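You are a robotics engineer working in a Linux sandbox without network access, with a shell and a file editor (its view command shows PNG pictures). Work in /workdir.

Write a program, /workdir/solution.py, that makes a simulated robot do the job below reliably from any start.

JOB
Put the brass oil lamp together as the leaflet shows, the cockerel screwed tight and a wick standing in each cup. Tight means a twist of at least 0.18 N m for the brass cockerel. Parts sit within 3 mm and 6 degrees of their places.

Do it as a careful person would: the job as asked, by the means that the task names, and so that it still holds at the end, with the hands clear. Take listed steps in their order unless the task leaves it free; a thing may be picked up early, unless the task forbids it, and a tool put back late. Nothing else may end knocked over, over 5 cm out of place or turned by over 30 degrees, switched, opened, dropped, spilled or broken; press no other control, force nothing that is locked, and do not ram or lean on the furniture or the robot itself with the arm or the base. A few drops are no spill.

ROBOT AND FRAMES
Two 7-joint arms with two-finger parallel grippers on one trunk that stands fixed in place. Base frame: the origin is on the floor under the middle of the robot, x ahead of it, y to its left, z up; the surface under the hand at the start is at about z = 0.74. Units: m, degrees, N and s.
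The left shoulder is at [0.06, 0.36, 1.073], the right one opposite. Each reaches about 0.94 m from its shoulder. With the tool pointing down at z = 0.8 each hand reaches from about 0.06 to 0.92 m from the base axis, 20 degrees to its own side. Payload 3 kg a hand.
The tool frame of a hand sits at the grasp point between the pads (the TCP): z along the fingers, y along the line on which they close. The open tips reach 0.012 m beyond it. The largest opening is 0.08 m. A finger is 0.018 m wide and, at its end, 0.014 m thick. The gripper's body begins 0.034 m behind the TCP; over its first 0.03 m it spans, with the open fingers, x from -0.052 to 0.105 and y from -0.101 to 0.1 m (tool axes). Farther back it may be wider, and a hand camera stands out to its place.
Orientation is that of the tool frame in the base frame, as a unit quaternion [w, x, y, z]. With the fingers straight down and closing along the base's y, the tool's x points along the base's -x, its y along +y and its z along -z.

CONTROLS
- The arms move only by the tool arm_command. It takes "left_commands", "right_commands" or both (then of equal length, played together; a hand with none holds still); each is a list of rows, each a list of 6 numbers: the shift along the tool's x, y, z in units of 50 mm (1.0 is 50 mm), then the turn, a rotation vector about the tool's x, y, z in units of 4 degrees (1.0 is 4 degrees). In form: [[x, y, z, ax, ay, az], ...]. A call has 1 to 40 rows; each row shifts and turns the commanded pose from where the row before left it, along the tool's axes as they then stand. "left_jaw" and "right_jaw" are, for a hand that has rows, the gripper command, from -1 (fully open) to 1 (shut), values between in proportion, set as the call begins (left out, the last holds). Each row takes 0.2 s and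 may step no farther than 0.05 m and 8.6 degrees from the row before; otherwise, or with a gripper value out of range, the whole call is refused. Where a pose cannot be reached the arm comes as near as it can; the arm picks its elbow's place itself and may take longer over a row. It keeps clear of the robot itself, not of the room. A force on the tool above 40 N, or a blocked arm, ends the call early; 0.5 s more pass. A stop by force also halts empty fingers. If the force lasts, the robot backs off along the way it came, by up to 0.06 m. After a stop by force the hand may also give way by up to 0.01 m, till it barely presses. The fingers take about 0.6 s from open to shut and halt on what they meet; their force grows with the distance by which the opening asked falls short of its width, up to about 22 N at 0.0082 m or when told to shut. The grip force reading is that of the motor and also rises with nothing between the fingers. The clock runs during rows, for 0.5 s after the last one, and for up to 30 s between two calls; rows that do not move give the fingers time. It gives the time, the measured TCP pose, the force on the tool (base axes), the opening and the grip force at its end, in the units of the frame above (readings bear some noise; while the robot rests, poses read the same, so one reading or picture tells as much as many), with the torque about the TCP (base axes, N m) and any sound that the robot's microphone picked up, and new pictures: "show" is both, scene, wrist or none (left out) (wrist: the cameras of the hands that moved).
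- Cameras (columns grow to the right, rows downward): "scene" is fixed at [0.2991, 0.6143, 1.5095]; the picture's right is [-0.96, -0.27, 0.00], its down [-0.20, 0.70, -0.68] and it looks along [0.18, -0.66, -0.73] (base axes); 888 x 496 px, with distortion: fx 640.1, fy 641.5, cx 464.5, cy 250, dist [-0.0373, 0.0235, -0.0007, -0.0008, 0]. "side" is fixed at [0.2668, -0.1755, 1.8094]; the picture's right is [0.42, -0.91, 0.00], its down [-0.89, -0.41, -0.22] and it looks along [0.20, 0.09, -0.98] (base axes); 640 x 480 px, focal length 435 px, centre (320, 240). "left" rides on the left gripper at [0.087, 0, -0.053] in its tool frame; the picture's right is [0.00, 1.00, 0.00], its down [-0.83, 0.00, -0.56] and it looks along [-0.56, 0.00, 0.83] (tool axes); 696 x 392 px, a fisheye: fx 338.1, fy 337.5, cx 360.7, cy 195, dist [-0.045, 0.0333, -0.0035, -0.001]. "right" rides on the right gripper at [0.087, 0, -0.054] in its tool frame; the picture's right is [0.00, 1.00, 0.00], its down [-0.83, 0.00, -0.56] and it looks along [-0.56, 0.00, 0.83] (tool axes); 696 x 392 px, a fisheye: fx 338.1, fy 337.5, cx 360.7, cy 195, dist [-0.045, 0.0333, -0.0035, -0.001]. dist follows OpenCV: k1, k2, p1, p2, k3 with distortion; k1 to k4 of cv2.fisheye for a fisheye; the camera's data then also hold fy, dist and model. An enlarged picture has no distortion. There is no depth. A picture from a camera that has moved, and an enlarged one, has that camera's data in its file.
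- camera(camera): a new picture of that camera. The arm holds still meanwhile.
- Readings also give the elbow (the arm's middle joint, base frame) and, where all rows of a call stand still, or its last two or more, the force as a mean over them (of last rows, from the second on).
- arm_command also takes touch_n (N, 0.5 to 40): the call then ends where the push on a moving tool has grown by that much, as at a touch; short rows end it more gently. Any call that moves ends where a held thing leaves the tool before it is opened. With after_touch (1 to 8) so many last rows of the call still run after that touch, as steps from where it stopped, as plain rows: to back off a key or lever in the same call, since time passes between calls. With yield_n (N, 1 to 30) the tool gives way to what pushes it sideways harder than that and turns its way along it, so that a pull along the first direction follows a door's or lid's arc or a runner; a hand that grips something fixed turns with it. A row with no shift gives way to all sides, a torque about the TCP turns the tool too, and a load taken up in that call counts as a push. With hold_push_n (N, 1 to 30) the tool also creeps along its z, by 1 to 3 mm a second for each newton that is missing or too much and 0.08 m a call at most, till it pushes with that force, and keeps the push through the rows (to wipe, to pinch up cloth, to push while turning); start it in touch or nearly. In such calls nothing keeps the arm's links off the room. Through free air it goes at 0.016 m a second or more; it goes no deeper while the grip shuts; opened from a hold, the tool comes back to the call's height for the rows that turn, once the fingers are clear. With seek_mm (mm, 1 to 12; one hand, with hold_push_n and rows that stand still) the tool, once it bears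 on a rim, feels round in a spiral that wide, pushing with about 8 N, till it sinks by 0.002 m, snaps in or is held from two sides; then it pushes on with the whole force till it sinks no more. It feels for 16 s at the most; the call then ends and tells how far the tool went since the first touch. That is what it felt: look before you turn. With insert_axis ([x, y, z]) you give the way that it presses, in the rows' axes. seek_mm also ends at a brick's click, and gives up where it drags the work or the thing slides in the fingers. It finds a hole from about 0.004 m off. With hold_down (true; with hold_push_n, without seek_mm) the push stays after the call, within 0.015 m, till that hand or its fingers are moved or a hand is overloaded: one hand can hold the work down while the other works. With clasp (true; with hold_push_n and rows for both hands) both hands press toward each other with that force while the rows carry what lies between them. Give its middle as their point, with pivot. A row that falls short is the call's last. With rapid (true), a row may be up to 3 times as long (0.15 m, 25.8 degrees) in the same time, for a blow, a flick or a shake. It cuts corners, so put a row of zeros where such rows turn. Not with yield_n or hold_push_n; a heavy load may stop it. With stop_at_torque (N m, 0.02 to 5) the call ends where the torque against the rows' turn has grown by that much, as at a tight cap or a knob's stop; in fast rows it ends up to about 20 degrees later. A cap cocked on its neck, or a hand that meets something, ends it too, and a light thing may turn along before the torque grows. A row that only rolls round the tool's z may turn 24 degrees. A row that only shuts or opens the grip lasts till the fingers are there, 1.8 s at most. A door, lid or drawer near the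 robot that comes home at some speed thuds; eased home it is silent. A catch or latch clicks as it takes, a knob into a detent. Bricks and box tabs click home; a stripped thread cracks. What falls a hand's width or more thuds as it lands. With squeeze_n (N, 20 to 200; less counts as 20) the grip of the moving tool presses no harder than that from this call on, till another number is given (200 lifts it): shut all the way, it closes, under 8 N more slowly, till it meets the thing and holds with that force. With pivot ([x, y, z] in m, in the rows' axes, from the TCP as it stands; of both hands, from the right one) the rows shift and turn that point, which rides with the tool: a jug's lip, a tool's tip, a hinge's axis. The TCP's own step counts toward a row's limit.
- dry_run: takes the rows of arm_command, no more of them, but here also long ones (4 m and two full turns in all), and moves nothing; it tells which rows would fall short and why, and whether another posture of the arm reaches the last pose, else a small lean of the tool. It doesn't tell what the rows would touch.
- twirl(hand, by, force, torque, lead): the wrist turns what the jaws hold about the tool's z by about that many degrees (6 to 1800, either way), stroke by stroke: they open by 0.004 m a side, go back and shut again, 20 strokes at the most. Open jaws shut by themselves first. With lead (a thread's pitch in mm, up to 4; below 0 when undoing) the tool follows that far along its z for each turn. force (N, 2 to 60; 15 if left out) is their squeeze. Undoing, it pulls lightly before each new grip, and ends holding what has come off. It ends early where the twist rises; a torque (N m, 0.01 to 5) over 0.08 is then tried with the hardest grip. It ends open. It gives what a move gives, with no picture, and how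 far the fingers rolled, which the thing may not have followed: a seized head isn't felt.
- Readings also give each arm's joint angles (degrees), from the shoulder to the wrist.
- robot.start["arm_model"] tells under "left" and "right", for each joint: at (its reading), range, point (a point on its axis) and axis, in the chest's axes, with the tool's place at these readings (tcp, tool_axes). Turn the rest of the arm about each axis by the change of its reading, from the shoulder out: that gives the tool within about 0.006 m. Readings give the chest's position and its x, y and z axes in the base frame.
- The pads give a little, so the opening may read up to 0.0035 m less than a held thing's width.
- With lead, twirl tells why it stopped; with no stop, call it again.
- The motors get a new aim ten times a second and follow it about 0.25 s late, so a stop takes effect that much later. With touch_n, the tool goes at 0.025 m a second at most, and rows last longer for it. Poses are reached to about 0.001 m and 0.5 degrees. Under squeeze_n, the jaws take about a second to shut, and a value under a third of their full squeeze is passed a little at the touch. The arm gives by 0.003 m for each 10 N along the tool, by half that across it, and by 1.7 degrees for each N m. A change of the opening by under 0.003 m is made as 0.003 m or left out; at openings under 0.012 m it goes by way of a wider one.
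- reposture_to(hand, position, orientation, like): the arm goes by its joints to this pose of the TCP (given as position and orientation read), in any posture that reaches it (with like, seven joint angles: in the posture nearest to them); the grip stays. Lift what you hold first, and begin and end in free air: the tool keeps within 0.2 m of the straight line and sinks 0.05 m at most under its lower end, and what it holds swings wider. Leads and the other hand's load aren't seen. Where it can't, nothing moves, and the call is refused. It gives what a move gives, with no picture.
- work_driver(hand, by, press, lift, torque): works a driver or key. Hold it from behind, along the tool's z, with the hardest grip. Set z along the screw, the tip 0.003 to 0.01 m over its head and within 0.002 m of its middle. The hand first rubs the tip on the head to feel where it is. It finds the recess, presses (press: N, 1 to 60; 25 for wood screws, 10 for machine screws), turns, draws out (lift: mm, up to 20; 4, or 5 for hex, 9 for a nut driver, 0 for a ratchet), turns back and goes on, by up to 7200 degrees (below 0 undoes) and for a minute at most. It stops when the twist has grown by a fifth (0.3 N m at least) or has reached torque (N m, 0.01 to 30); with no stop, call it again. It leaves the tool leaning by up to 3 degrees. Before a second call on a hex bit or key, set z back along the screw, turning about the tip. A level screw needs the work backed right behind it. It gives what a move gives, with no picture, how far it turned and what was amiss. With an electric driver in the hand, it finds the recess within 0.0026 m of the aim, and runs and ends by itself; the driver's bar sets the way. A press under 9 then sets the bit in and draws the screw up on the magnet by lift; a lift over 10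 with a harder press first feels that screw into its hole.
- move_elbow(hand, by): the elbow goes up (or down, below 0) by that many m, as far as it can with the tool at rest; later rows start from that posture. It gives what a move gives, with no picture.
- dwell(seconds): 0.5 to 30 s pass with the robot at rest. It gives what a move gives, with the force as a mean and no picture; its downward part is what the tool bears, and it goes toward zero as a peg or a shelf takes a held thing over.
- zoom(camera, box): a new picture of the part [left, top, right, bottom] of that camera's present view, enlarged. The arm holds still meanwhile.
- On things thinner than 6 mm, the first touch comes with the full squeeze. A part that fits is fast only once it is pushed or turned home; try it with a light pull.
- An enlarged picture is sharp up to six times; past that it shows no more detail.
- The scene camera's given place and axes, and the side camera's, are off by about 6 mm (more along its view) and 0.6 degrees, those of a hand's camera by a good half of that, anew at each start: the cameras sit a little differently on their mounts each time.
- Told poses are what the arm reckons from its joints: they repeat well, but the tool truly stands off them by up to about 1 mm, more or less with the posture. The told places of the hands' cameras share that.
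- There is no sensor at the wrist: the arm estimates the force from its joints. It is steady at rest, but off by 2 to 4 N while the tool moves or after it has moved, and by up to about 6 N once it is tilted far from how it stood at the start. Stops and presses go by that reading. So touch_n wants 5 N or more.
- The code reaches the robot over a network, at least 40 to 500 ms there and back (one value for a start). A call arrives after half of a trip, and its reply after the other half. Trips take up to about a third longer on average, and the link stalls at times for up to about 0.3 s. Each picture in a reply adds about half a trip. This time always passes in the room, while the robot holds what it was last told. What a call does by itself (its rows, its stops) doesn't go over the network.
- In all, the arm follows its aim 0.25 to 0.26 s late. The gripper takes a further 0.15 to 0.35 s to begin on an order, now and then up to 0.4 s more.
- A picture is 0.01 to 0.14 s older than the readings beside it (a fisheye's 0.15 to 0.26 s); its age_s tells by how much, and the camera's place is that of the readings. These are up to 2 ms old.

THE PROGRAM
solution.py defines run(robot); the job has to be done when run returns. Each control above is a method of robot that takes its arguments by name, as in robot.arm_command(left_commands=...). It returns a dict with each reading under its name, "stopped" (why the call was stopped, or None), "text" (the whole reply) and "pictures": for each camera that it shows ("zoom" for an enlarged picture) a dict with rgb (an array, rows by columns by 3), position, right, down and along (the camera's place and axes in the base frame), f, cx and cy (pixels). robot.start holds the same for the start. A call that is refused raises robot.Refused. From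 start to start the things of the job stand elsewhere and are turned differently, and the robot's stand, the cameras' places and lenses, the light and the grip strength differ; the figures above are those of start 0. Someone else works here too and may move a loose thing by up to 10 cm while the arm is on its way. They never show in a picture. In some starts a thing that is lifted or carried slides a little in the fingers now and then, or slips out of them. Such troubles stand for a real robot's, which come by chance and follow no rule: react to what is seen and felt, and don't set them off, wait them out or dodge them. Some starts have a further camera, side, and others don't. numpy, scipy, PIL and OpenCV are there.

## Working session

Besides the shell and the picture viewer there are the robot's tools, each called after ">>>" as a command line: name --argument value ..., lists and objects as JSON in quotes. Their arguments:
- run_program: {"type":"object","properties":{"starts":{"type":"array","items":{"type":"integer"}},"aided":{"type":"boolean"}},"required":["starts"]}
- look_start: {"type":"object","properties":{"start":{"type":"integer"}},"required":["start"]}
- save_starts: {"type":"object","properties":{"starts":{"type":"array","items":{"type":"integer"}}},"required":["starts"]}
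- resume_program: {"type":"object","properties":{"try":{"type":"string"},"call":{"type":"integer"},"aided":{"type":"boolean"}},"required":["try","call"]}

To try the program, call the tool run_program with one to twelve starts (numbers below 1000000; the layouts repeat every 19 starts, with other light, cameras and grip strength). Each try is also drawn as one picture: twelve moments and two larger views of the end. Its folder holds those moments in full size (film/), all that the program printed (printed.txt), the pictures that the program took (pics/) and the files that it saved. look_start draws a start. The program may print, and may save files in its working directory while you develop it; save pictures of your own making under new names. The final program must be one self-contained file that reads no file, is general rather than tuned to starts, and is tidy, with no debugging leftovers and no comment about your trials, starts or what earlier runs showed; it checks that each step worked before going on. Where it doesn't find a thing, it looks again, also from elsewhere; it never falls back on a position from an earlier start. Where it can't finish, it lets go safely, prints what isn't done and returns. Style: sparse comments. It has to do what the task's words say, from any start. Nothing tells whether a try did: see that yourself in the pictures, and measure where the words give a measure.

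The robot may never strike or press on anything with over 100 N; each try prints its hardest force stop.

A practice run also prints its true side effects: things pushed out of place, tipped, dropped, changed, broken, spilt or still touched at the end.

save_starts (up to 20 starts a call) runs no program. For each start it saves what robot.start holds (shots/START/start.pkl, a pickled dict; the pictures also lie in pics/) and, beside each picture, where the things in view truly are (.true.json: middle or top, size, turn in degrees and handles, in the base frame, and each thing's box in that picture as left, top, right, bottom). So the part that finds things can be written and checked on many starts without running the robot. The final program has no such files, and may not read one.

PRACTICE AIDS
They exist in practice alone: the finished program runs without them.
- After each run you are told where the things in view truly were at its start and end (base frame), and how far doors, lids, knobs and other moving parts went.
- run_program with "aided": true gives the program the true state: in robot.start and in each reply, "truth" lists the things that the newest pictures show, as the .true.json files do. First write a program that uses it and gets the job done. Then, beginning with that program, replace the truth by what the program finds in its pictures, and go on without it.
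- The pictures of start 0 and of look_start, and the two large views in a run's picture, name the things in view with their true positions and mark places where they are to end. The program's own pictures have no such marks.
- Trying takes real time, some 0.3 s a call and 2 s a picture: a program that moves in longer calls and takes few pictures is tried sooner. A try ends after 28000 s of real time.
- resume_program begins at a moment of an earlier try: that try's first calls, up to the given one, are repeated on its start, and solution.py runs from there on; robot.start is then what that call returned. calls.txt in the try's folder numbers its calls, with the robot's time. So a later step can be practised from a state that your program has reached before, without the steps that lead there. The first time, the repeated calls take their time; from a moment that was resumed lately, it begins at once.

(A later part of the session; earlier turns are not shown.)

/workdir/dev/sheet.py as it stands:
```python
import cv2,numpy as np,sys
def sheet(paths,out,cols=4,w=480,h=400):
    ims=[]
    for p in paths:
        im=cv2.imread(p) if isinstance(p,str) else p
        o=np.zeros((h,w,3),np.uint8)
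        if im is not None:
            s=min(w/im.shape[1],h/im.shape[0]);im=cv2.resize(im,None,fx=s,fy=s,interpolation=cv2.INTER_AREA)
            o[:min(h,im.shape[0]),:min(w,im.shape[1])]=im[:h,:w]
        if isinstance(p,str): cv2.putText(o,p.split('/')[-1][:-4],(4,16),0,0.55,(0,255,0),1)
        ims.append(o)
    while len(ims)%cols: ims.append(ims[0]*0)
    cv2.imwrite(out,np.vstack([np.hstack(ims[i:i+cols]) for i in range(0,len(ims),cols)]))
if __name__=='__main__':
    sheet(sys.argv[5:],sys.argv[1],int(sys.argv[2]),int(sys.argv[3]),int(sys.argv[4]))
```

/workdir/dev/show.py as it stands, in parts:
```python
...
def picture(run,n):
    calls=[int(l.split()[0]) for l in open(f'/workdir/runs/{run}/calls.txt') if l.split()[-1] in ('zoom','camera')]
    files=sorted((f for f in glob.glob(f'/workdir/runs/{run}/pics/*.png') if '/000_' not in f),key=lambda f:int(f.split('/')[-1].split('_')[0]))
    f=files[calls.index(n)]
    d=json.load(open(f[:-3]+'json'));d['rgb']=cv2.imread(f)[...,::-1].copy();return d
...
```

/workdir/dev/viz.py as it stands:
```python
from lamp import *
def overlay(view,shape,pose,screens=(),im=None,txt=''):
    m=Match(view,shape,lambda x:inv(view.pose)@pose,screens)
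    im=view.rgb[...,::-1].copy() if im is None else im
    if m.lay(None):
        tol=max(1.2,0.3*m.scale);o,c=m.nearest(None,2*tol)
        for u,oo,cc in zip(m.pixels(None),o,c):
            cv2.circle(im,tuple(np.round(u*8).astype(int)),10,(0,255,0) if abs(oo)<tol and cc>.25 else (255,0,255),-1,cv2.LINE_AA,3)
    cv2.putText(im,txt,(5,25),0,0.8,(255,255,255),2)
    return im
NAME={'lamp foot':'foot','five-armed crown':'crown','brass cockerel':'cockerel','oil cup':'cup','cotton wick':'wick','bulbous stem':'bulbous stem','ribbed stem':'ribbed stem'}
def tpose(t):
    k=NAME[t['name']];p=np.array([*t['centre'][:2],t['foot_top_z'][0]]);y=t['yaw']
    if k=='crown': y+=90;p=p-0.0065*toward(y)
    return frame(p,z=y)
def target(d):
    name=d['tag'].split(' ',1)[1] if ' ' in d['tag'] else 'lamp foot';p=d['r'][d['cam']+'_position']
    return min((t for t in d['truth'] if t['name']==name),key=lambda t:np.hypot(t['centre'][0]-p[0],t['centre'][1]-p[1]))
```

```bash
cd /workdir; grep -vE '^\[[0-9]+ [0-9]+s\]    (fit|dry)' runs/016_start64/log.txt | sed -n 1,40p | cut -c1-220; grep -m3 dry runs/016_start64/log.txt | cut -c1-250; sed -n 88,106p runs/016_start64/calls.txt | cut -c1-200
```

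```text
[25 35s]    calibrate -> left (1.4 2.2 -6.7) [-0.58 -0.18  0.04] err(0.3 0.5 0.0) tilt0 0.6s
[31 49s]    elbow right [0.2601, -0.2901, 1.321] 
[38 60s]    elbow right [0.286, -0.274, 1.293] 
[40 61s]    calibrate -> right (-0.2 1.2 1.3) [ 0.1   0.44 -0.18] err(-0.3 -1.6 0.0) tilt0 0.5s
[40 61s]    find_loose -> missing [] wic:0.95(0.437,-0.178) bul:0.91(0.568,-0.160) cup:0.91(0.695,-0.137) wic:0.90(0.445,-0.127) wic:0.90(0.684,-0.216) cup:0.90(0.779,0.070) cup:0.90(0.714,-0.301) rib:0.90(0.540,-0.087) 
[40 61s]    site_at -> [ 0.662 -0.008  0.74 ] None 2.1s
[40 61s]    site_at -> [ 0.66 -0.    0.74] None 1.3s
[40 61s]    site_at -> [ 0.66 -0.03  0.74] None 1.8s
[40 61s]    site_at -> [ 0.69 -0.    0.74] None 0.1s
[40 61s]    site_at -> [ 0.63 -0.    0.74] None 1.9s
[40 61s]    site_at -> [0.66 0.03 0.74] None 1.5s
[40 61s]    site_at -> [ 0.63 -0.03  0.74] None 2.9s
[40 61s]    site_at -> [0.63 0.03 0.74] 36 2.9s
[40 61s] move_foot left (0.662 -0.008 0.897 y-75 t-0) -> [0.63 0.03 0.74]
[46 93s]    TRUTH new lamp foot [0.671, 0.056, 0.831] tilt 0 [0.74, 0.922]
[46 93s]    still_there -> foot s=0.09 d(-2.0 -3.0 -1.8) 0.1s
[46 93s] SETBACK the foot has moved
[64 117s]    find_loose -> missing [] wic:1.11(0.436,-0.177) cup:1.10(0.695,-0.137) rib:1.09(0.540,-0.087) wic:1.08(0.445,-0.127) cup:1.08(0.801,-0.033) wic:1.08(0.684,-0.214) bul:1.08(0.568,-0.159) cup:1.07(0.780,0.071)
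[64 117s]    site_at -> [0.671 0.058 0.74 ] None 1.9s
[64 117s]    site_at -> [0.66 0.06 0.74] 24 2.2s
[64 117s] move_foot left (0.671 0.058 0.897 y-75 t-0) -> [0.66 0.06 0.74]
[69 128s]    still_there -> foot s=0.82 d(0.1 0.0 1.0) 0.1s
[71 132s]    grasp -> gap 0.0079 off(-0.0 0.1 0.5) grip 25.4 0.1s
[75 136s]    opened left Mz -0.01 -> 0.02 F [-0.7, 0.9, -0.4]
[77 138s]    TRUTH new lamp foot [0.66, 0.058, 0.831] tilt 0 [0.74, 0.922]
[77 138s]    best_way -> 1.2 0.0s
[79 138s] take bulbous stem left ease 1.20 (0.568 -0.159 0.795 y-90 t-0) -> place 1 (0.660 0.058 0.891 y-66 t-0)
[82 142s]    close_look -> bulbous stem r0.012 from 1.08/0 (0.568,-0.159) 0.82/0 err(0.5 1.6 0.0) tilt0 0.1s
[84 144s]    still_there -> bulbous stem s=0.90 d(0.3 0.1 -0.8) 0.1s
[86 147s]    grasp -> gap 0.0264 off(-0.0 0.4 -0.0) grip 26.2 0.1s
[89 151s]    arm left {} [0.5703, -0.1573, 0.9294] F [-1.1, 1.9, -0.5] Mz 0.03 gap 0.07  [('heard', 'thud')] 
[89 151s] DROPPED bulbous stem (0.570 -0.157 0.890 y-90 t9)
[90 154s] SETBACK dev drop bulbous stem
[93 160s]    TRUTH new bulbous stem [0.622, -0.075, 0.76] tilt 105 [0.724, 0.796]
[110 186s]    elbow right [0.0911, -0.267, 1.3841] 
[112 188s]    close_look -> bulbous stem r0.02 from 0.65/0 (0.619,-0.078) 0.71/105 err(0.1 1.2 16.0) tilt105 2.1s
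[112 188s]    find_loose -> missing [] wic:1.13(0.436,-0.176) wic:1.11(0.445,-0.126) wic:1.11(0.538,-0.031) cup:1.10(0.714,-0.301) cup:1.09(0.455,-0.292) cup:1.08(0.696,-0.136) cup:1.08(0.802,-0.034) cup:1.07(0.780,0.071
[112 188s]    site_at -> [0.66  0.059 0.74 ] 24 2.9s
[112 188s]    way_aside -> bulbous stem [ 0.622 -0.074] (np.float64(0.6), array([0.45, 0.09])) 0.2s
[114 188s] take bulbous stem right ease 0.60 (0.622 -0.078 0.766 y-267 t-0) -> place None (0.452 0.087 0.766 y-240 t-0)
[186 326s]    dry right hand would fall short: row 1 (row 1: the arm would meet the other arm; short by 0.005 m and 0.0 degrees; another posture of the arm reaches the last pose)
[187 326s]    dry right hand would fall short: row 1 (row 1: the arm would meet the other arm; short by 0.005 m and 0.0 degrees; another posture of the arm reaches the last pose)
[188 326s]    dry right hand would fall short: row 1 (row 1: the arm would meet the other arm; short by 0.005 m and 0.0 degrees; another posture of the arm reaches the last pose)
88 149.8 s arm_command
89 151.3 s arm_command
90 154.0 s arm_command
91 155.8 s arm_command
92 160.0 s arm_command
93 160.0 s camera
94 160.1 s camera
95 162.5 s arm_command
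96 162.6 s camera
97 162.7 s camera
98 164.9 s arm_command
99 164.9 s camera
100 165.0 s camera
101 168.4 s arm_command
102 168.5 s camera
103 168.6 s camera
104 171.6 s arm_command
105 175.1 s arm_command
106 176.1 s arm_command
```

View /workdir/runs/016_start64/film.png

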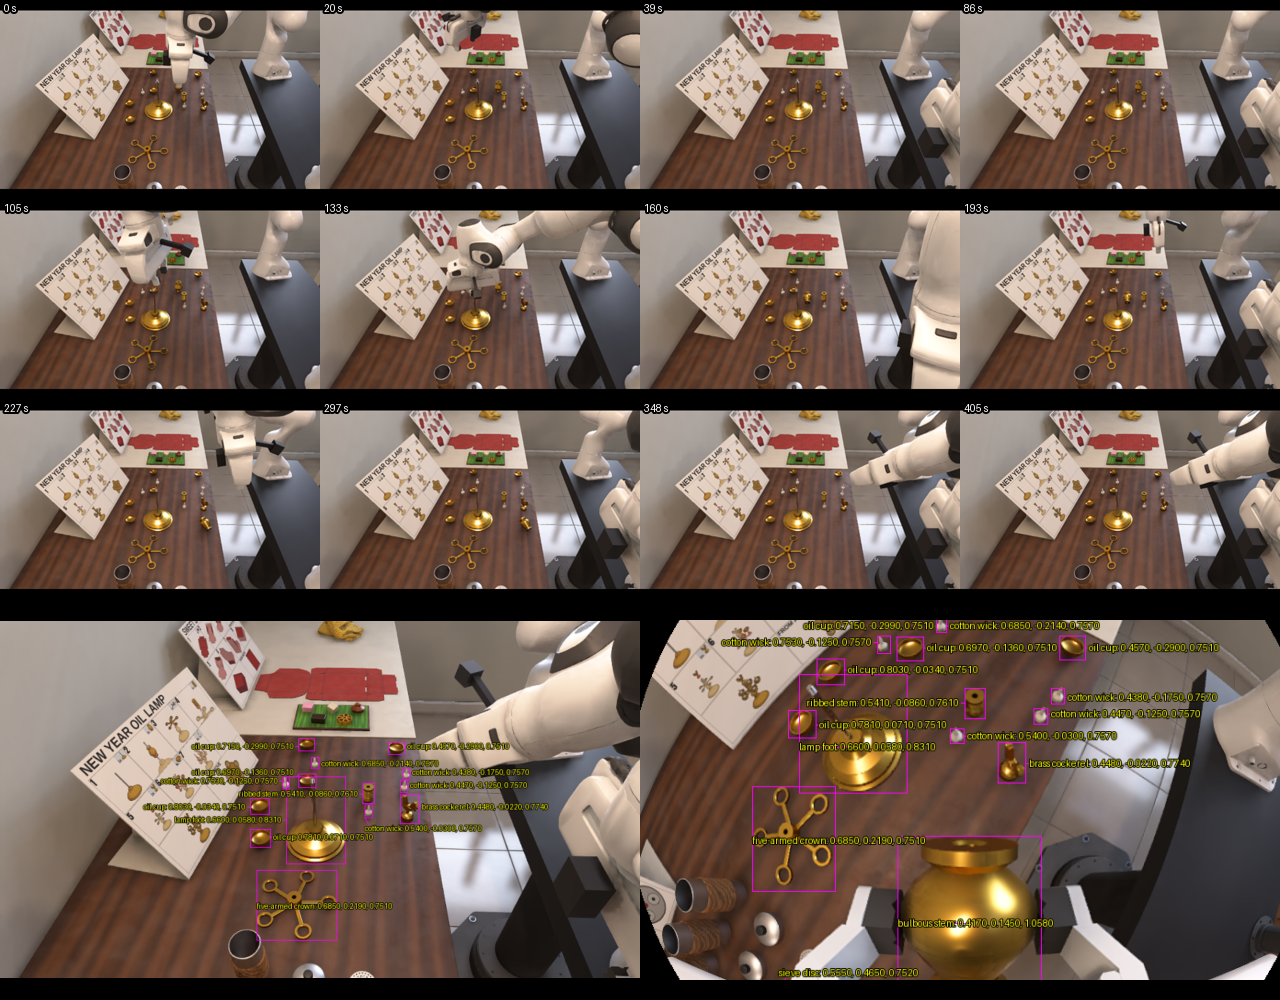

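```bash
cd /workdir; awk -F'[][ ]' '$2>=114 && $2<=185' runs/016_start64/log.txt | grep -vE '\]    fit' | cut -c1-260 | head -40; for s in 59 60 62; do grep -B6 'fell short' runs/016_start$s/log.txt | grep -E 'take|SETBACK|load|elbow' | cut -c1-200; done
```

```text
[114 188s] take bulbous stem right ease 0.60 (0.622 -0.078 0.766 y-267 t-0) -> place None (0.452 0.087 0.766 y-240 t-0)
[116 197s]    elbow right [0.1771, -0.237, 1.352] 
[118 199s]    close_look -> bulbous stem r0.012 from 0.71/105 (0.622,-0.074) 0.81/105 err(1.5 0.0 16.0) tilt105 3.6s
[120 204s]    still_there -> bulbous stem s=0.84 d(-0.1 0.1 -0.7) 0.1s
[122 208s]    grasp -> gap 0.0436 off(-0.3 1.0 -0.5) grip 25.7 0.1s
[126 214s]    TRUTH new bulbous stem [0.449, 0.089, 0.861] tilt 105 [0.825, 0.897]
[126 214s]    load bulbous stem True took d(0.0 -0.4 -0.3) sw 0.0 err(14.9 -23.9 45.7) tilt105 | s=0.86 d(0.0 -0.4 -0.3) sw 0.0 | s=0.86 d(-0.6 -0.4 0.0) sw 0.2
[128 218s]    arm right {'touch_n': 7} [0.4518, 0.0864, 0.7655] F [-1.0, -0.1, -2.4] Mz 0.12 gap 0.0436 the force on the tool changed by as much  
[128 218s]    lower -> off(-0.1 -0.3 1.8) F [-1.0, -0.1, -2.4] gap 0.0436 0.0s
[130 220s]    stand -> [0.465 0.066] 0.2s
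[132 224s]    TRUTH new bulbous stem [0.45, 0.089, 0.76] tilt 105 [0.724, 0.796]
[149 247s]    close_look -> bulbous stem r0.02 from 1.00/0 (0.465,0.066) None err(14.5 -23.3 16.0) tilt105 4.9s
[151 256s]    elbow left [-0.0269, 0.3488, 1.3879] 
[153 257s]    close_look -> bulbous stem r0.02 from 1.00/0 (0.465,0.066) None err(14.5 -23.3 16.0) tilt105 5.1s
[156 267s]    close_look -> bulbous stem r0.02 from 1.00/0 (0.465,0.066) None err(14.5 -23.3 16.0) tilt105 5.4s
[159 275s]    examine -> 1 None 0.1s
[162 280s]    examine -> 1 None 0.1s
[165 283s]    close_look -> bulbous stem r0.02 from 0.78/105 (0.448,0.089) 0.76/105 err(0.5 0.3 16.0) tilt105 2.6s
[165 283s]    find_loose -> missing [] cup:1.11(0.697,-0.135) wic:1.09(0.685,-0.215) cup:1.09(0.780,0.071) rib:1.09(0.541,-0.086) cup:1.08(0.803,-0.032) cup:1.07(0.716,-0.301) wic:1.06(0.447,-0.127) wic:1.06(0.437,-0.177) wic:1.04(0.538,-0.030) cup:1.03(0.456,
[165 283s]    site_at -> [0.66  0.058 0.74 ] 24 3.6s
[165 283s]    way_aside -> bulbous stem [0.45  0.089] (1.2, array([0.45, 0.09])) 0.2s
[168 297s] take bulbous stem right ease 1.20 (0.451 0.089 0.764 y-240 t48) -> place None (0.448 0.087 0.771 y60 t-39)
[170 302s]    elbow right [0.0857, -0.1191, 1.292] 
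[172 304s]    close_look -> bulbous stem r0.012 from 0.76/105 (0.450,0.089) 0.79/105 err(-0.1 1.5 16.0) tilt105 4.1s
[172 304s]    way_aside -> bulbous stem [0.45  0.091] (1.2, array([0.45, 0.09])) 0.2s
[174 304s] take bulbous stem right ease 1.20 (0.450 0.090 0.767 y-240 t48) -> place None (0.448 0.087 0.771 y60 t-39)
[176 312s]    elbow right [0.0719, -0.1121, 1.286] 
[178 314s]    close_look -> bulbous stem r0.012 from 0.76/105 (0.450,0.091) 0.79/105 err(0.0 2.2 16.0) tilt105 2.0s
[180 317s]    still_there -> bulbous stem s=0.82 d(0.0 0.4 0.5) 0.1s
[182 321s]    grasp -> gap 0.0438 off(-0.1 0.4 0.1) grip 26.0 0.1s
[184 324s] SETBACK the right arm fell short
[653 1131s]    load cup True took d(0.3 -1.2 0.5) sw 0.0 err(-8.9 6.4 31.2) tilt96 | s=0.85 d(0.3 -1.2 0.5) sw 0.0 | s=0.93 d(0.7 -1.3 0.5) sw 1.1
[654 1132s] SETBACK the left arm fell short
[660 1140s]    elbow left [0.0659, 0.4371, 1.39] 
[662 1142s]    load cup True took d(-0.2 0.2 -0.3) sw 0.0 err(-6.5 8.4 31.8) tilt96 | s=0.89 d(-0.2 0.2 -0.3) sw 0.0 | s=0.92 d(-0.1 0.2 -0.1) sw 1.1
[663 1144s] SETBACK the left arm fell short
[257 451s] take cockerel left ease 1.20 (0.470 0.174 0.761 y-163 t-0) -> place None (0.497 0.153 0.760 y-195 t52)
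[267 489s]    elbow left [-0.062, 0.305, 1.371] 
[268 490s] SETBACK the left arm fell short
[380 638s]    elbow right [0.0381, -0.4401, 1.3889] 
[382 641s]    load ribbed stem True took d(-0.4 0.4 -0.5) sw 0.0 err(-2.0 0.3 1.5) tilt177 | s=0.74 d(-0.4 0.4 -0.5) sw 0.0 | s=0.76 d(0.9 0.3 -1.6) sw 0.1
[387 649s] SETBACK the right arm fell short
[585 1059s]    elbow right [0.086, -0.459, 1.3829] 
[587 1061s]    load cockerel True took d(-0.1 -0.2 -0.2) sw 0.0 err(-5.9 -10.0 7.5) tilt21 | s=0.73 d(-0.1 -0.2 -0.2) sw 0.0 | s=0.72 d(0.2 -0.2 -0.4) sw 0.1
[588 1062s] SETBACK the right arm fell short
```

```bash
cd /workdir; for s in 57 67 68 65; do echo == $s; grep -B14 -E 'did not close|has swung' runs/016_start$s/log.txt | grep -E 'take|SETBACK|load|close_look|still|TRUTH|arm ' | cut -c1-190; done
```

```text
== 57
[720 1222s]    close_look -> wick r0.012 from 0.96/0 (0.355,0.054) 0.97/0 err(-1.0 0.7 -0.0) tilt0 0.1s
[722 1224s]    still_there -> wick s=0.90 d(0.3 0.2 -0.6) 0.1s
[728 1232s]    load wick True took d(-0.2 0.5 -0.4) sw 0.0 err(-0.4 -0.0 0.5) tilt1 | s=0.70 d(-0.2 0.5 -0.4) sw 0.0 | s=0.77 d(1.6 0.5 -1.4) sw 1.6
[736 1239s] take wick right ease 1.20 (0.630 -0.176 0.759 y82 t-35) -> place None (0.347 0.063 0.766 y-195 t58)
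[739 1245s]    close_look -> wick r0.012 from 0.95/108 (0.631,-0.167) 0.92/108 err(-1.2 1.6 9.0) tilt108 1.0s
[741 1248s]    still_there -> wick s=0.99 d(0.7 -0.4 -0.5) 0.1s
[743 1251s] SETBACK the fingers did not close on the wick
== 67
[789 1393s]    TRUTH new cotton wick [0.457, 0.003, 0.746] tilt 108 [0.731, 0.762]
[806 1418s] take wick right ease 1.08 (0.465 0.004 0.772 y45 t-30) -> place 13 (0.555 -0.021 0.888 y61 t-30)
[809 1426s]    close_look -> wick r0.012 from 0.93/0 (0.465,0.004) 0.85/108 err(-1.2 0.1 9.0) tilt108 2.4s
[812 1434s] take wick left ease 1.20 (0.447 0.000 0.757 y-164 t48) -> place None (0.443 0.007 0.768 y-45 t-39)
[815 1442s]    close_look -> wick r0.012 from 0.93/108 (0.456,0.003) 0.90/108 err(-0.3 -0.4 9.0) tilt108 1.1s
[817 1446s]    still_there -> wick s=0.95 d(0.7 -0.2 -1.3) 0.1s
[819 1449s] SETBACK the fingers did not close on the wick
== 68
[881 1456s]    still_there -> wick s=0.92 d(1.2 -0.2 -0.4) 0.1s
[887 1464s]    load wick True took d(-0.3 -0.3 -0.7) sw 0.0 err(-0.3 0.0 0.4) tilt0 | s=0.76 d(-0.3 -0.3 -0.7) sw 0.0 | s=0.85 d(1.8 -0.2 -2.0) sw 0.4
[895 1470s] take wick left ease 1.20 (0.633 -0.144 0.757 y-200 t48) -> place None (0.448 0.009 0.768 y-75 t-39)
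[899 1480s]    close_look -> wick r0.012 from 0.95/108 (0.642,-0.147) 0.89/108 err(0.8 0.5 9.0) tilt108 1.1s
[901 1482s]    still_there -> wick s=0.95 d(0.8 0.5 -0.7) 0.1s
[903 1486s] SETBACK the fingers did not close on the wick
== 65
[503 906s] take wick right ease 0.78 (0.707 -0.283 0.754 y-60 t-0) -> place None (0.446 0.006 0.754 y-240 t-0)
[506 913s]    close_look -> wick r0.012 from 0.82/90 (0.704,-0.277) 0.84/108 err(-0.4 -0.7 11.0) tilt108 2.1s
[508 913s] take wick right ease 0.83 (0.709 -0.281 0.754 y-51 t-0) -> place None (0.447 0.006 0.754 y-240 t-0)
[511 921s]    close_look -> wick r0.012 from 0.82/108 (0.705,-0.276) 0.83/108 err(-0.4 -1.0 11.0) tilt108 1.1s
[513 924s]    still_there -> wick s=0.96 d(-0.1 0.6 0.4) 0.1s
[519 938s]    TRUTH new cotton wick [0.456, -0.009, 0.848] tilt 103 [0.831, 0.864]
[519 938s]    load wick True took d(11.5 -1.3 -2.9) sw 11.0 err(8.8 -14.5 23.3) tilt103 | s=0.43 d(-0.0 -1.7 13.3) sw 0.0 | s=0.93 d(11.5 -1.3 -2.9) sw 11.0
[519 938s] SETBACK the wick has swung in the fingers
[548 981s] take wick right ease 1.10 (0.447 -0.002 0.772 y60 t-24) -> place 14 (0.684 -0.070 0.888 y-216 t-24)
[551 988s]    close_look -> wick r0.012 from 0.84/0 (0.447,-0.002) 0.94/108 err(-0.5 -0.8 11.0) tilt108 2.1s
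[554 995s] take wick left ease 0.76 (0.457 0.010 0.757 y-121 t44) -> place None (0.451 0.004 0.757 y-105 t44)
[558 1005s]    close_look -> wick r0.012 from 0.84/108 (0.455,0.006) 0.92/107 err(0.2 0.2 11.0) tilt108 2.2s
[560 1009s]    still_there -> wick s=0.95 d(-0.7 -0.1 1.2) 0.1s
[562 1013s] SETBACK the fingers did not close on the wick
[583 1042s] take wick right ease 1.10 (0.448 -0.001 0.772 y60 t-24) -> place 14 (0.684 -0.070 0.888 y-216 t-24)
[587 1050s]    close_look -> wick r0.012 from 0.83/0 (0.448,-0.001) 0.90/108 err(-0.2 -1.6 11.0) tilt108 2.1s
[589 1050s] take wick right ease 0.26 (0.457 0.010 0.757 y-121 t44) -> place None (0.449 -0.004 0.757 y75 t44)
[594 1073s]    close_look -> wick r0.012 from 0.83/108 (0.455,0.006) 0.94/107 err(-0.5 -1.2 11.0) tilt108 2.1s
[596 1076s]    still_there -> wick s=0.95 d(-0.2 0.2 1.3) 0.1s
[598 1080s] SETBACK the fingers did not close on the wick
[665 1204s]    close_look -> wick r0.012 from 0.96/0 (0.451,0.045) 0.81/90 err(-1.9 -0.3 11.0) tilt108 1.1s
[668 1210s] take wick left ease 1.20 (0.448 0.028 0.757 y-110 t48) -> place None (0.448 0.007 0.768 y-75 t-39)
[671 1218s]    close_look -> wick r0.012 from 0.96/90 (0.451,0.038) 0.96/108 err(0.0 0.5 11.0) tilt108 2.0s
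[673 1218s] take wick left ease 0.83 (0.451 0.029 0.762 y-102 t56) -> place None (0.442 0.014 0.767 y-60 t-37)
[677 1228s]    close_look -> wick r0.012 from 0.96/108 (0.453,0.039) 0.89/108 err(-0.4 0.7 11.0) tilt108 1.2s
[679 1231s]    still_there -> wick s=0.93 d(0.8 0.3 -1.2) 0.1s
[681 1235s] SETBACK the fingers did not close on the wick
[705 1276s]    close_look -> wick r0.02 from 0.96/108 (0.453,0.039) 0.92/108 err(-0.7 0.5 11.0) tilt108 1.4s
[708 1281s] take wick right ease 0.85 (0.450 0.029 0.762 y-102 t56) -> place None (0.442 -0.014 0.767 y60 t-37)
[712 1290s]    close_look -> wick r0.012 from 0.92/108 (0.452,0.038) 0.89/108 err(-0.7 -0.1 11.0) tilt108 1.1s
[714 1292s]    still_there -> wick s=0.92 d(0.9 0.3 -0.7) 0.1s
[716 1297s] SETBACK the fingers did not close on the wick
```

```bash
cd /workdir; for s in 62 67 59; do echo == $s; grep -E 'DROPPED|place None|stand ->|thud|TRUTH new.*0\.7[0-9]*\] tilt|left the tool' runs/016_start$s/log.txt | cut -c1-125 | sed 's/TRUTH new//; s/ease //'| head -30; done; grep -B9 'in the way' runs/016_start66/log.txt | grep -vE '\]    fit' | cut -c1-190
```

```text
== 62
[64 87s] take bulbous stem left 1.14 (0.362 0.355 0.794 y-120 t-18) -> place None (0.480 -0.030 0.794 y-75 t-18)
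[73 103s]    arm left {} [0.3775, 0.3797, 0.8905] F [0.3, -1.5, -0.6] Mz -0.06 gap 0.0 the held thing left the tool; the comm
[73 103s] SETBACK stopped in row 4 (left hand): the held thing left the tool; the commanded pose is now the measured one
[78 111s]     bulbous stem [0.441, 0.386, 0.761] tilt 75 [0.734, 0.789]
[97 136s] take bulbous stem left 0.66 (0.439 0.387 0.765 y-177 t-28) -> place None (0.389 0.003 0.767 y-240 t47)
[114 184s]    stand -> [ 0.388 -0.001] 0.2s
[117 201s]     bulbous stem [0.39, 0.001, 0.768] tilt 0 [0.74, 0.796]
[145 244s]    arm left {} [0.3895, 0.0027, 0.9315] F [0.6, -2.2, -1.3] Mz -0.09 gap 0.0703  [('heard', 'thud')] 
[145 244s] DROPPED bulbous stem (0.390 0.003 0.892 y-90 t1)
[149 252s]     bulbous stem [0.365, 0.044, 0.76] tilt 105 [0.733, 0.787]
[169 278s] take bulbous stem left 0.42 (0.366 0.043 0.765 y-62 t-28) -> place None (0.508 -0.056 0.770 y-240 t59)
[186 322s]    stand -> [ 0.508 -0.054] 0.2s
[188 329s]     bulbous stem [0.501, -0.051, 0.768] tilt 0 [0.74, 0.796]
[209 362s]     bulbous stem [0.569, -0.084, 0.768] tilt 0 [0.74, 0.796]
[249 424s] take cockerel left 1.20 (0.439 0.177 0.790 y-120 t-0) -> place None (0.480 -0.030 0.790 y-135 t-0)
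[255 433s] take cockerel left 1.20 (0.439 0.178 0.790 y-78 t-0) -> place None (0.480 -0.030 0.790 y-135 t-0)
[271 464s]    stand -> [ 0.48 -0.03] 0.2s
[277 472s]     brass cockerel [0.479, -0.031, 0.774] tilt 0 [0.74, 0.808]
[284 482s]    arm left {} [0.516, 0.3147, 0.8969] F [-1.4, 0.0, 0.3] Mz 0.03 gap 0.0696  [('heard', 'thud')] 
[284 482s] DROPPED crown (0.516 0.316 0.856 y-80 t-0)
[288 490s]     five-armed crown [0.519, 0.305, 0.751] tilt 0 [0.74, 0.762]
[337 565s]    arm left {} [0.3918, 0.1158, 0.9277] F [1.0, -0.3, 0.8] Mz 0.03 gap 0.0703  [('heard', 'thud')] 
[337 565s] DROPPED ribbed stem (0.391 0.116 0.888 y-45 t-18)
[341 573s]     ribbed stem [0.446, 0.091, 0.753] tilt 90 [0.74, 0.765]
[370 615s] take ribbed stem right 0.63 (0.437 0.100 0.757 y-222 t48) -> place None (0.418 -0.002 0.773 y45 t-39)
[391 655s]     ribbed stem [0.386, 0.006, 0.753] tilt 90 [0.74, 0.765]
[420 698s] take ribbed stem right 0.47 (0.393 0.004 0.758 y-194 t-0) -> place None (0.390 0.000 0.774 y-240 t66)
[437 730s]    stand -> [0.385 0.008] 0.2s
[439 735s]     ribbed stem [0.384, 0.009, 0.761] tilt 0 [0.74, 0.782]
[487 806s]    arm right {} [0.4792, -0.0309, 0.9488] F [0.0, 0.6, 1.7] Mz 0.09 gap 0.0703  [('heard', 'thud')] 
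== 67
[69 134s]    arm left {} [0.4974, -0.0928, 0.9149] F [1.0, 0.0, -0.3] Mz -0.02 gap 0.0701  [('heard', 'thud')] 
[69 134s] DROPPED bulbous stem (0.497 -0.093 0.875 y-90 t9)
[73 143s]     bulbous stem [0.488, 0.021, 0.768] tilt 180 [0.74, 0.796]
[94 174s] take bulbous stem left 0.94 (0.485 0.021 0.775 y-180 t48) -> place None (0.447 0.005 0.765 y-60 t-36)
[109 208s]    stand -> [0.436 0.024] 0.2s
[111 212s]     bulbous stem [0.454, 0.002, 0.76] tilt 95 [0.728, 0.793]
[132 253s] take bulbous stem right 0.64 (0.453 0.003 0.765 y-241 t-35) -> place None (0.446 -0.030 0.767 y-175 t57)
[148 288s]    stand -> [ 0.448 -0.03 ] 0.2s
[150 294s]     bulbous stem [0.449, -0.031, 0.768] tilt 0 [0.74, 0.796]
[187 356s] take cup right 0.34 (0.834 0.005 0.759 y45 t-28) -> place None (0.450 -0.000 0.759 y60 t-28)
[203 384s]    stand -> [ 0.45 -0.  ] 0.2s
[209 395s]     oil cup [0.45, -0.002, 0.751] tilt 0 [0.74, 0.762]
[235 435s]    arm left {} [0.5312, 0.2379, 0.8964] F [0.5, 0.0, -1.0] Mz -0.12 gap 0.0704  [('heard', 'thud')] 
[235 435s] DROPPED ribbed stem (0.531 0.238 0.856 y-60 t9)
[240 444s]     ribbed stem [0.486, 0.275, 0.753] tilt 90 [0.735, 0.771]
[259 471s] take ribbed stem left 0.65 (0.482 0.282 0.757 y-66 t-0) -> place None (0.450 -0.090 0.774 y-165 t66)
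[274 502s]    stand -> [ 0.441 -0.093] 0.2s
[276 508s]     ribbed stem [0.439, -0.093, 0.761] tilt 0 [0.74, 0.782]
[505 936s]    arm left {} [0.433, 0.0907, 0.9141] F [0.6, -1.3, -0.6] Mz -0.03 gap 0.0703  [('heard', 'thud')] 
[505 936s] DROPPED cup (0.432 0.091 0.874 y-60 t3)
[510 946s]     oil cup [0.418, 0.119, 0.751] tilt 0 [0.74, 0.762]
[577 1042s]    arm right {} [0.8136, -0.0887, 0.8963] F [0.4, -3.4, -0.2] Mz -0.16 gap 0.0701  [('heard', 'thud')] 
[577 1042s] DROPPED cup (0.815 -0.088 0.858 y30 t29)
[582 1053s]     oil cup [0.795, -0.1, 0.751] tilt 0 [0.74, 0.762]
[651 1165s]    arm right {} [0.7473, -0.1799, 0.8898] F [0.9, -2.3, -1.2] Mz -0.17 gap 0.0696  [('heard', 'thud')] 
[651 1165s] DROPPED wick (0.748 -0.180 0.850 y45 t12)
[656 1174s]     cotton wick [0.737, -0.195, 0.757] tilt 0 [0.74, 0.774]
[703 1248s]    arm right {} [0.6934, -0.1951, 0.9006] F [1.1, -0.7, -1.2] Mz -0.23 gap 0.0699  [('heard', 'thud')] 
[703 1248s] DROPPED wick (0.693 -0.195 0.860 y0 t21)
[708 1257s]     cotton wick [0.695, -0.193, 0.746] tilt 108 [0.731, 0.762]
== 59
[53 93s]    arm left {} [0.4921, 0.0372, 0.9228] F [0.3, 0.6, 0.4] Mz -0.21 gap 0.0702  [('heard', 'thud')] 
[53 93s] DROPPED bulbous stem (0.491 0.037 0.883 y-75 t26)
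[57 101s]     bulbous stem [0.473, 0.096, 0.761] tilt 75 [0.727, 0.795]
[57 101s]     brass cockerel [0.462, 0.138, 0.774] tilt 0 [0.74, 0.808]
[95 209s] take bulbous stem right 0.75 (0.477 0.091 0.765 y-47 t24) -> place None (0.476 0.004 0.765 y-225 t24)
[110 238s]    stand -> [0.46 0.02] 0.2s
[112 243s]     bulbous stem [0.479, 0.001, 0.761] tilt 75 [0.727, 0.795]
[132 276s] take bulbous stem right 1.20 (0.479 0.003 0.764 y-45 t48) -> place None (0.480 -0.002 0.768 y90 t-27)
[148 306s]    stand -> [0.48  0.001] 0.2s
[150 310s]     bulbous stem [0.48, 0.003, 0.768] tilt 0 [0.74, 0.796]
[195 370s]    arm left {} [0.7099, 0.2937, 0.8907] F [0.2, -0.1, -0.7] Mz 0.02 gap 0.0696  [('heard', 'thud')] 
[195 370s] DROPPED crown (0.710 0.293 0.850 y-48 t0)
[200 379s]     five-armed crown [0.713, 0.294, 0.751] tilt 0 [0.74, 0.762]
[246 442s]    arm left {} [0.3952, 0.0205, 0.9073] F [-0.8, -0.5, 0.9] Mz -0.16 gap 0.0705  [('heard', 'thud')] 
[246 442s] DROPPED ribbed stem (0.395 0.021 0.867 y-90 t2)
[250 450s]     ribbed stem [0.379, 0.055, 0.753] tilt 90 [0.735, 0.771]
[276 483s] take ribbed stem left 0.46 (0.376 0.061 0.757 y-63 t24) -> place None (0.456 -0.003 0.757 y-210 t24)
[292 516s]    stand -> [0.432 0.011] 0.2s
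[294 522s]     ribbed stem [0.45, 0.002, 0.753] tilt 90 [0.735, 0.771]
[316 554s] take ribbed stem right 0.99 (0.440 0.008 0.757 y-210 t48) -> place None (0.451 0.027 0.773 y-255 t-39)
[331 584s]    stand -> [0.451 0.029] 0.2s
[333 589s]     ribbed stem [0.45, 0.031, 0.761] tilt 180 [0.74, 0.782]
[560 985s] DROPPED cup (0.390 -0.117 0.832 y-90 t3)
[565 995s]     oil cup [0.372, -0.104, 0.751] tilt 0 [0.74, 0.762]
[611 1057s]    arm right {} [0.6056, -0.2387, 0.9006] F [-0.5, 2.6, 0.3] Mz -0.13 gap 0.0702  [('heard', 'thud')] 
[611 1057s] DROPPED cup (0.605 -0.238 0.860 y-60 t29)
[616 1068s]     oil cup [0.559, -0.153, 0.751] tilt 180 [0.74, 0.762]
[641 1103s] take cup left 1.20 (0.556 -0.155 0.757 y-165 t48) -> place None (0.446 0.004 0.767 y-45 t-36)
[674 1159s]    stand -> [0.447 0.011] 0.2s
[676 1163s]     oil cup [0.44, 0.036, 0.751] tilt 0 [0.74, 0.762]
[328 544s]    close_look -> cockerel r0.012 from 0.54/82 (0.708,0.338) 0.58/82 err(-4.0 1.2 8.0) tilt82 12.7s
[330 558s]    still_there -> cockerel s=0.59 d(-1.1 0.4 -0.1) 0.1s
[331 561s]    arm left {'touch_n': 7} [0.6823, 0.3389, 0.7597] F [-0.5, 2.6, 0.0] Mz 0.02 gap 0.0513 the force on the tool changed by as much  
[331 561s] SETBACK something is in the way of the cockerel
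```

```bash
cd /workdir; for s in 57 60 63 65 66 68; do echo == $s $(grep -E 'DROPPED|place None' runs/016_start$s/log.txt | sed -E 's/^\[[0-9]+ [0-9]+s\] //; s/DROPPED (\w+)( stem)? \([0-9.]+ [-0-9.]+ ([0-9.]+).*/DROP-\1@\3/; s/take (\w+).* (t[-0-9]+)\) -> .* (t[-0-9]+)\)/\1:\2>\3/'); done; sed -n '/^\[37[0-9] /,/^\[391 /p' runs/016_start62/log.txt | grep -vE '\]    fit' | cut -c1-200;  sed -n '/^\[259 /,/^\[276 /p' runs/016_start67/log.txt | grep -vE '\]    fit' | cut -c1-200
```

```text
== 57 DROP-bulbous@0.893 ribbed:t18>t18 bulbous:t-35>t57 DROP-ribbed@0.866 DROP-wick@0.844 DROP-wick@0.834 DROP-wick@0.850 wick:t38>t38 wick:t48>t-39 wick:t-35>t58 wick:t-0>t-0 wick:t48>t-39
== 60 DROP-bulbous@0.874 bulbous:t-0>t-0 bulbous:t48>t-39 bulbous:t48>t-27 DROP-cockerel@0.861 cockerel:t-0>t52 cockerel:t48>t-33 DROP-cup@0.868 DROP-cup@0.844 DROP-cup@0.851 cup:t48>t-36 cup:t24>t24 cup:t48>t-36
== 63 wick:t-0>t-0 DROP-crown@0.871 cockerel:t-18>t-18 DROP-cockerel@0.874 cockerel:t48>t-33 cockerel:t48>t-33 wick:t48>t-39
== 65 cup:t-0>t-0 wick:t-0>t-0 DROP-cup@0.837 DROP-wick@0.864 wick:t-0>t-0 wick:t-0>t-0 wick:t44>t44 wick:t44>t44 wick:t24>t24 wick:t48>t-39 wick:t56>t-37 wick:t56>t-37 wick:t44>t44 wick:t48>t-39
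== 66 DROP-bulbous@0.855 bulbous:t-28>t59 DROP-crown@0.877 DROP-cockerel@0.850 cockerel:t-28>t42 cockerel:t-0>t-0 cockerel:t48>t-33 DROP-cup@0.843 cup:t48>t-36 DROP-wick@0.860 DROP-wick@0.831 wick:t-0>t-0 wick:t48>t-39
== 68 cup:t-18>t-18 cockerel:t-18>t-18 DROP-ribbed@0.852 ribbed:t48>t-39 DROP-cockerel@0.857 cup:t-18>t-18 cockerel:t48>t-33 DROP-cup@0.831 DROP-cup@0.836 cup:t48>t-36 DROP-wick@0.861 DROP-wick@0.849 wick:t48>t-38 wick:t48>t-39
[370 615s] take ribbed stem right ease 0.63 (0.437 0.100 0.757 y-222 t48) -> place None (0.418 -0.002 0.773 y45 t-39)
[373 622s]    close_look -> ribbed stem r0.012 from 0.69/90 (0.445,0.092) 0.79/90 err(-0.7 1.9 -0.0) tilt90 1.6s
[375 626s]    still_there -> ribbed stem s=0.70 d(0.8 0.0 -1.2) 0.1s
[377 630s]    grasp -> gap 0.0262 off(-0.6 0.3 -0.2) grip 42.8 0.1s
[380 638s]    elbow right [0.0381, -0.4401, 1.3889] 
[382 641s]    TRUTH new ribbed stem [0.383, -0.04, 0.842] tilt 177 [0.82, 0.863]
[382 641s]    load ribbed stem True took d(-0.4 0.4 -0.5) sw 0.0 err(-2.0 0.3 1.5) tilt177 | s=0.74 d(-0.4 0.4 -0.5) sw 0.0 | s=0.76 d(0.9 0.3 -1.6) sw 0.1
[385 646s]    lower -> off(2.3 -0.5 21.8) F [0.3, -1.0, 1.0] gap 0.0262 0.0s
[387 649s] SETBACK the right arm fell short
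[391 655s]    TRUTH new ribbed stem [0.386, 0.006, 0.753] tilt 90 [0.74, 0.765]
[259 471s] take ribbed stem left ease 0.65 (0.482 0.282 0.757 y-66 t-0) -> place None (0.450 -0.090 0.774 y-165 t66)
[262 478s]    close_look -> ribbed stem r0.012 from 0.81/90 (0.485,0.275) 0.80/90 err(-0.9 1.1 5.0) tilt90 1.7s
[264 481s]    still_there -> ribbed stem s=0.83 d(-0.2 -0.3 0.1) 0.1s
[266 486s]    grasp -> gap 0.0259 off(-0.3 0.2 -0.2) grip 30.2 0.1s
[270 494s]    TRUTH new ribbed stem [0.374, -0.108, 0.812] tilt 24 [0.786, 0.839]
[270 494s]    load ribbed stem True took d(-1.6 -0.2 0.7) sw 0.0 err(-8.4 -2.1 6.7) tilt24 | s=0.34 d(-1.6 -0.2 0.7) sw 0.0 | s=0.81 d(-0.4 -0.1 -0.4) sw 0.2
[272 499s]    lower -> off(-0.3 -0.4 0.3) F [-1.7, 0.7, -2.3] gap 0.0259 0.0s
[274 502s]    stand -> [ 0.441 -0.093] 0.2s
[276 508s]    TRUTH new ribbed stem [0.439, -0.093, 0.761] tilt 0 [0.74, 0.782]
```

```bash
cd /workdir; grep -E 'close_look -> ribbed|still_there -> ribbed|load ribbed' runs/016_start59/log.txt | cut -c1-130; ls runs/016_start59/pics | grep -c .; ls runs/016_start59/pics | sed -n 1,4p; cat dev/show.py
```

```text
[239 433s]    close_look -> ribbed stem r0.012 from 1.06/0 (0.394,0.021) 0.89/0 err(-0.5 -0.9 -0.0) tilt0 0.1s
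[241 434s]    still_there -> ribbed stem s=0.91 d(0.1 -0.5 -1.0) 0.1s
[274 483s]    close_look -> ribbed stem r0.02 from 0.78/90 (0.377,0.054) 0.68/90 err(0.1 0.4 5.0) tilt90 2.5s
[279 490s]    close_look -> ribbed stem r0.012 from 0.68/90 (0.379,0.055) 0.72/90 err(-1.1 0.5 5.0) tilt90 1.9s
[281 493s]    still_there -> ribbed stem s=0.83 d(-0.9 -0.4 0.6) 0.1s
[288 510s]    load ribbed stem True took d(0.3 0.1 -0.7) sw 0.0 err(-17.9 8.9 19.5) tilt91 | s=0.66 d(0.3 0.1 -0.7) sw 0.0 | s=0.8
[313 548s]    close_look -> ribbed stem r0.02 from 1.00/0 (0.432,0.011) 0.70/90 err(-0.6 0.4 5.0) tilt90 2.5s
[319 564s]    close_look -> ribbed stem r0.012 from 0.70/90 (0.449,0.002) 0.68/90 err(-1.1 0.0 5.0) tilt90 1.9s
[321 567s]    still_there -> ribbed stem s=0.68 d(-0.1 0.1 -0.3) 0.1s
[327 578s]    load ribbed stem True took d(0.2 -0.1 0.3) sw 0.0 err(0.6 -2.8 1.4) tilt177 | s=0.73 d(0.2 -0.1 0.3) sw 0.0 | s=0.74
[353 616s]    close_look -> ribbed stem r0.012 from 1.09/0 (0.449,0.030) 0.84/0 err(-0.5 -0.4 0.0) tilt180 0.1s
[355 617s]    still_there -> ribbed stem s=0.87 d(0.1 -0.5 -0.4) 0.1s
[362 629s]    load ribbed stem True took d(-0.0 -1.3 -0.2) sw 0.0 err(-0.0 -0.5 0.2) tilt179 | s=0.75 d(-0.0 -1.3 -0.2) sw 0.0 | s
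470
000_left.json
000_left.png
000_right.json
000_right.png
"""show.py run call[:idx] ... -> dev/a.jpg overlay of best fit at that call"""
import sys,pickle,json,glob
sys.path.insert(0,'/workdir/dev')
from viz import *
from sheet import sheet
PIECES=list({id(p): p for v in SHAPES.values() for p, _ in v}.values())
def picture(run,n):
    calls=[int(l.split()[0]) for l in open(f'/workdir/runs/{run}/calls.txt') if l.split()[-1] in ('zoom','camera')]
    files=sorted((f for f in glob.glob(f'/workdir/runs/{run}/pics/*.png') if '/000_' not in f),key=lambda f:int(f.split('/')[-1].split('_')[0]))
    f=files[calls.index(n)]
    d=json.load(open(f[:-3]+'json'));d['rgb']=cv2.imread(f)[...,::-1].copy();return d
def fits(run): return pickle.load(open(f'/workdir/runs/{run}/fits.pkl','rb'))
def unpack(run,F):
    n,kind,score,pose,pose0,mount,scr,shape=F[:8]
    return View(picture(run,n),mount),[(PIECES[i],T) for i,T in shape],pose,[(PIECES[i],T) for i,T in scr if i is not None]
if __name__=='__main__':
    ims=[];run=None
    for a in sys.argv[1:]:
        if 'start' in a: run=a;FF=fits(run);continue
        n,*k=a.split(':');C=[F for F in FF if F[0]==int(n) and (not k or F[1].startswith(k[0]))]
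        if not C: ims.append(picture(run,int(n))['rgb'][...,::-1].copy());continue
        F=max(C,key=lambda F:F[2]);ims.append(overlay(*unpack(run,F),txt=f'{n} {F[1]} {F[2]:.2f}'))
    sheet(ims,'/workdir/dev/a.jpg',min(len(ims),3),520,520)
```

```bash
cd /workdir; cat > /tmp/r.py <<'E'
import sys; sys.path.insert(0,'dev')
from show import *
ims=[picture('016_start59',n)['rgb'][...,::-1].copy() for n in (239,241,353,355)]
sheet(ims,'dev/a.jpg',4,400,400)
E
python3 /tmp/r.py
```

```text
(no output)
```

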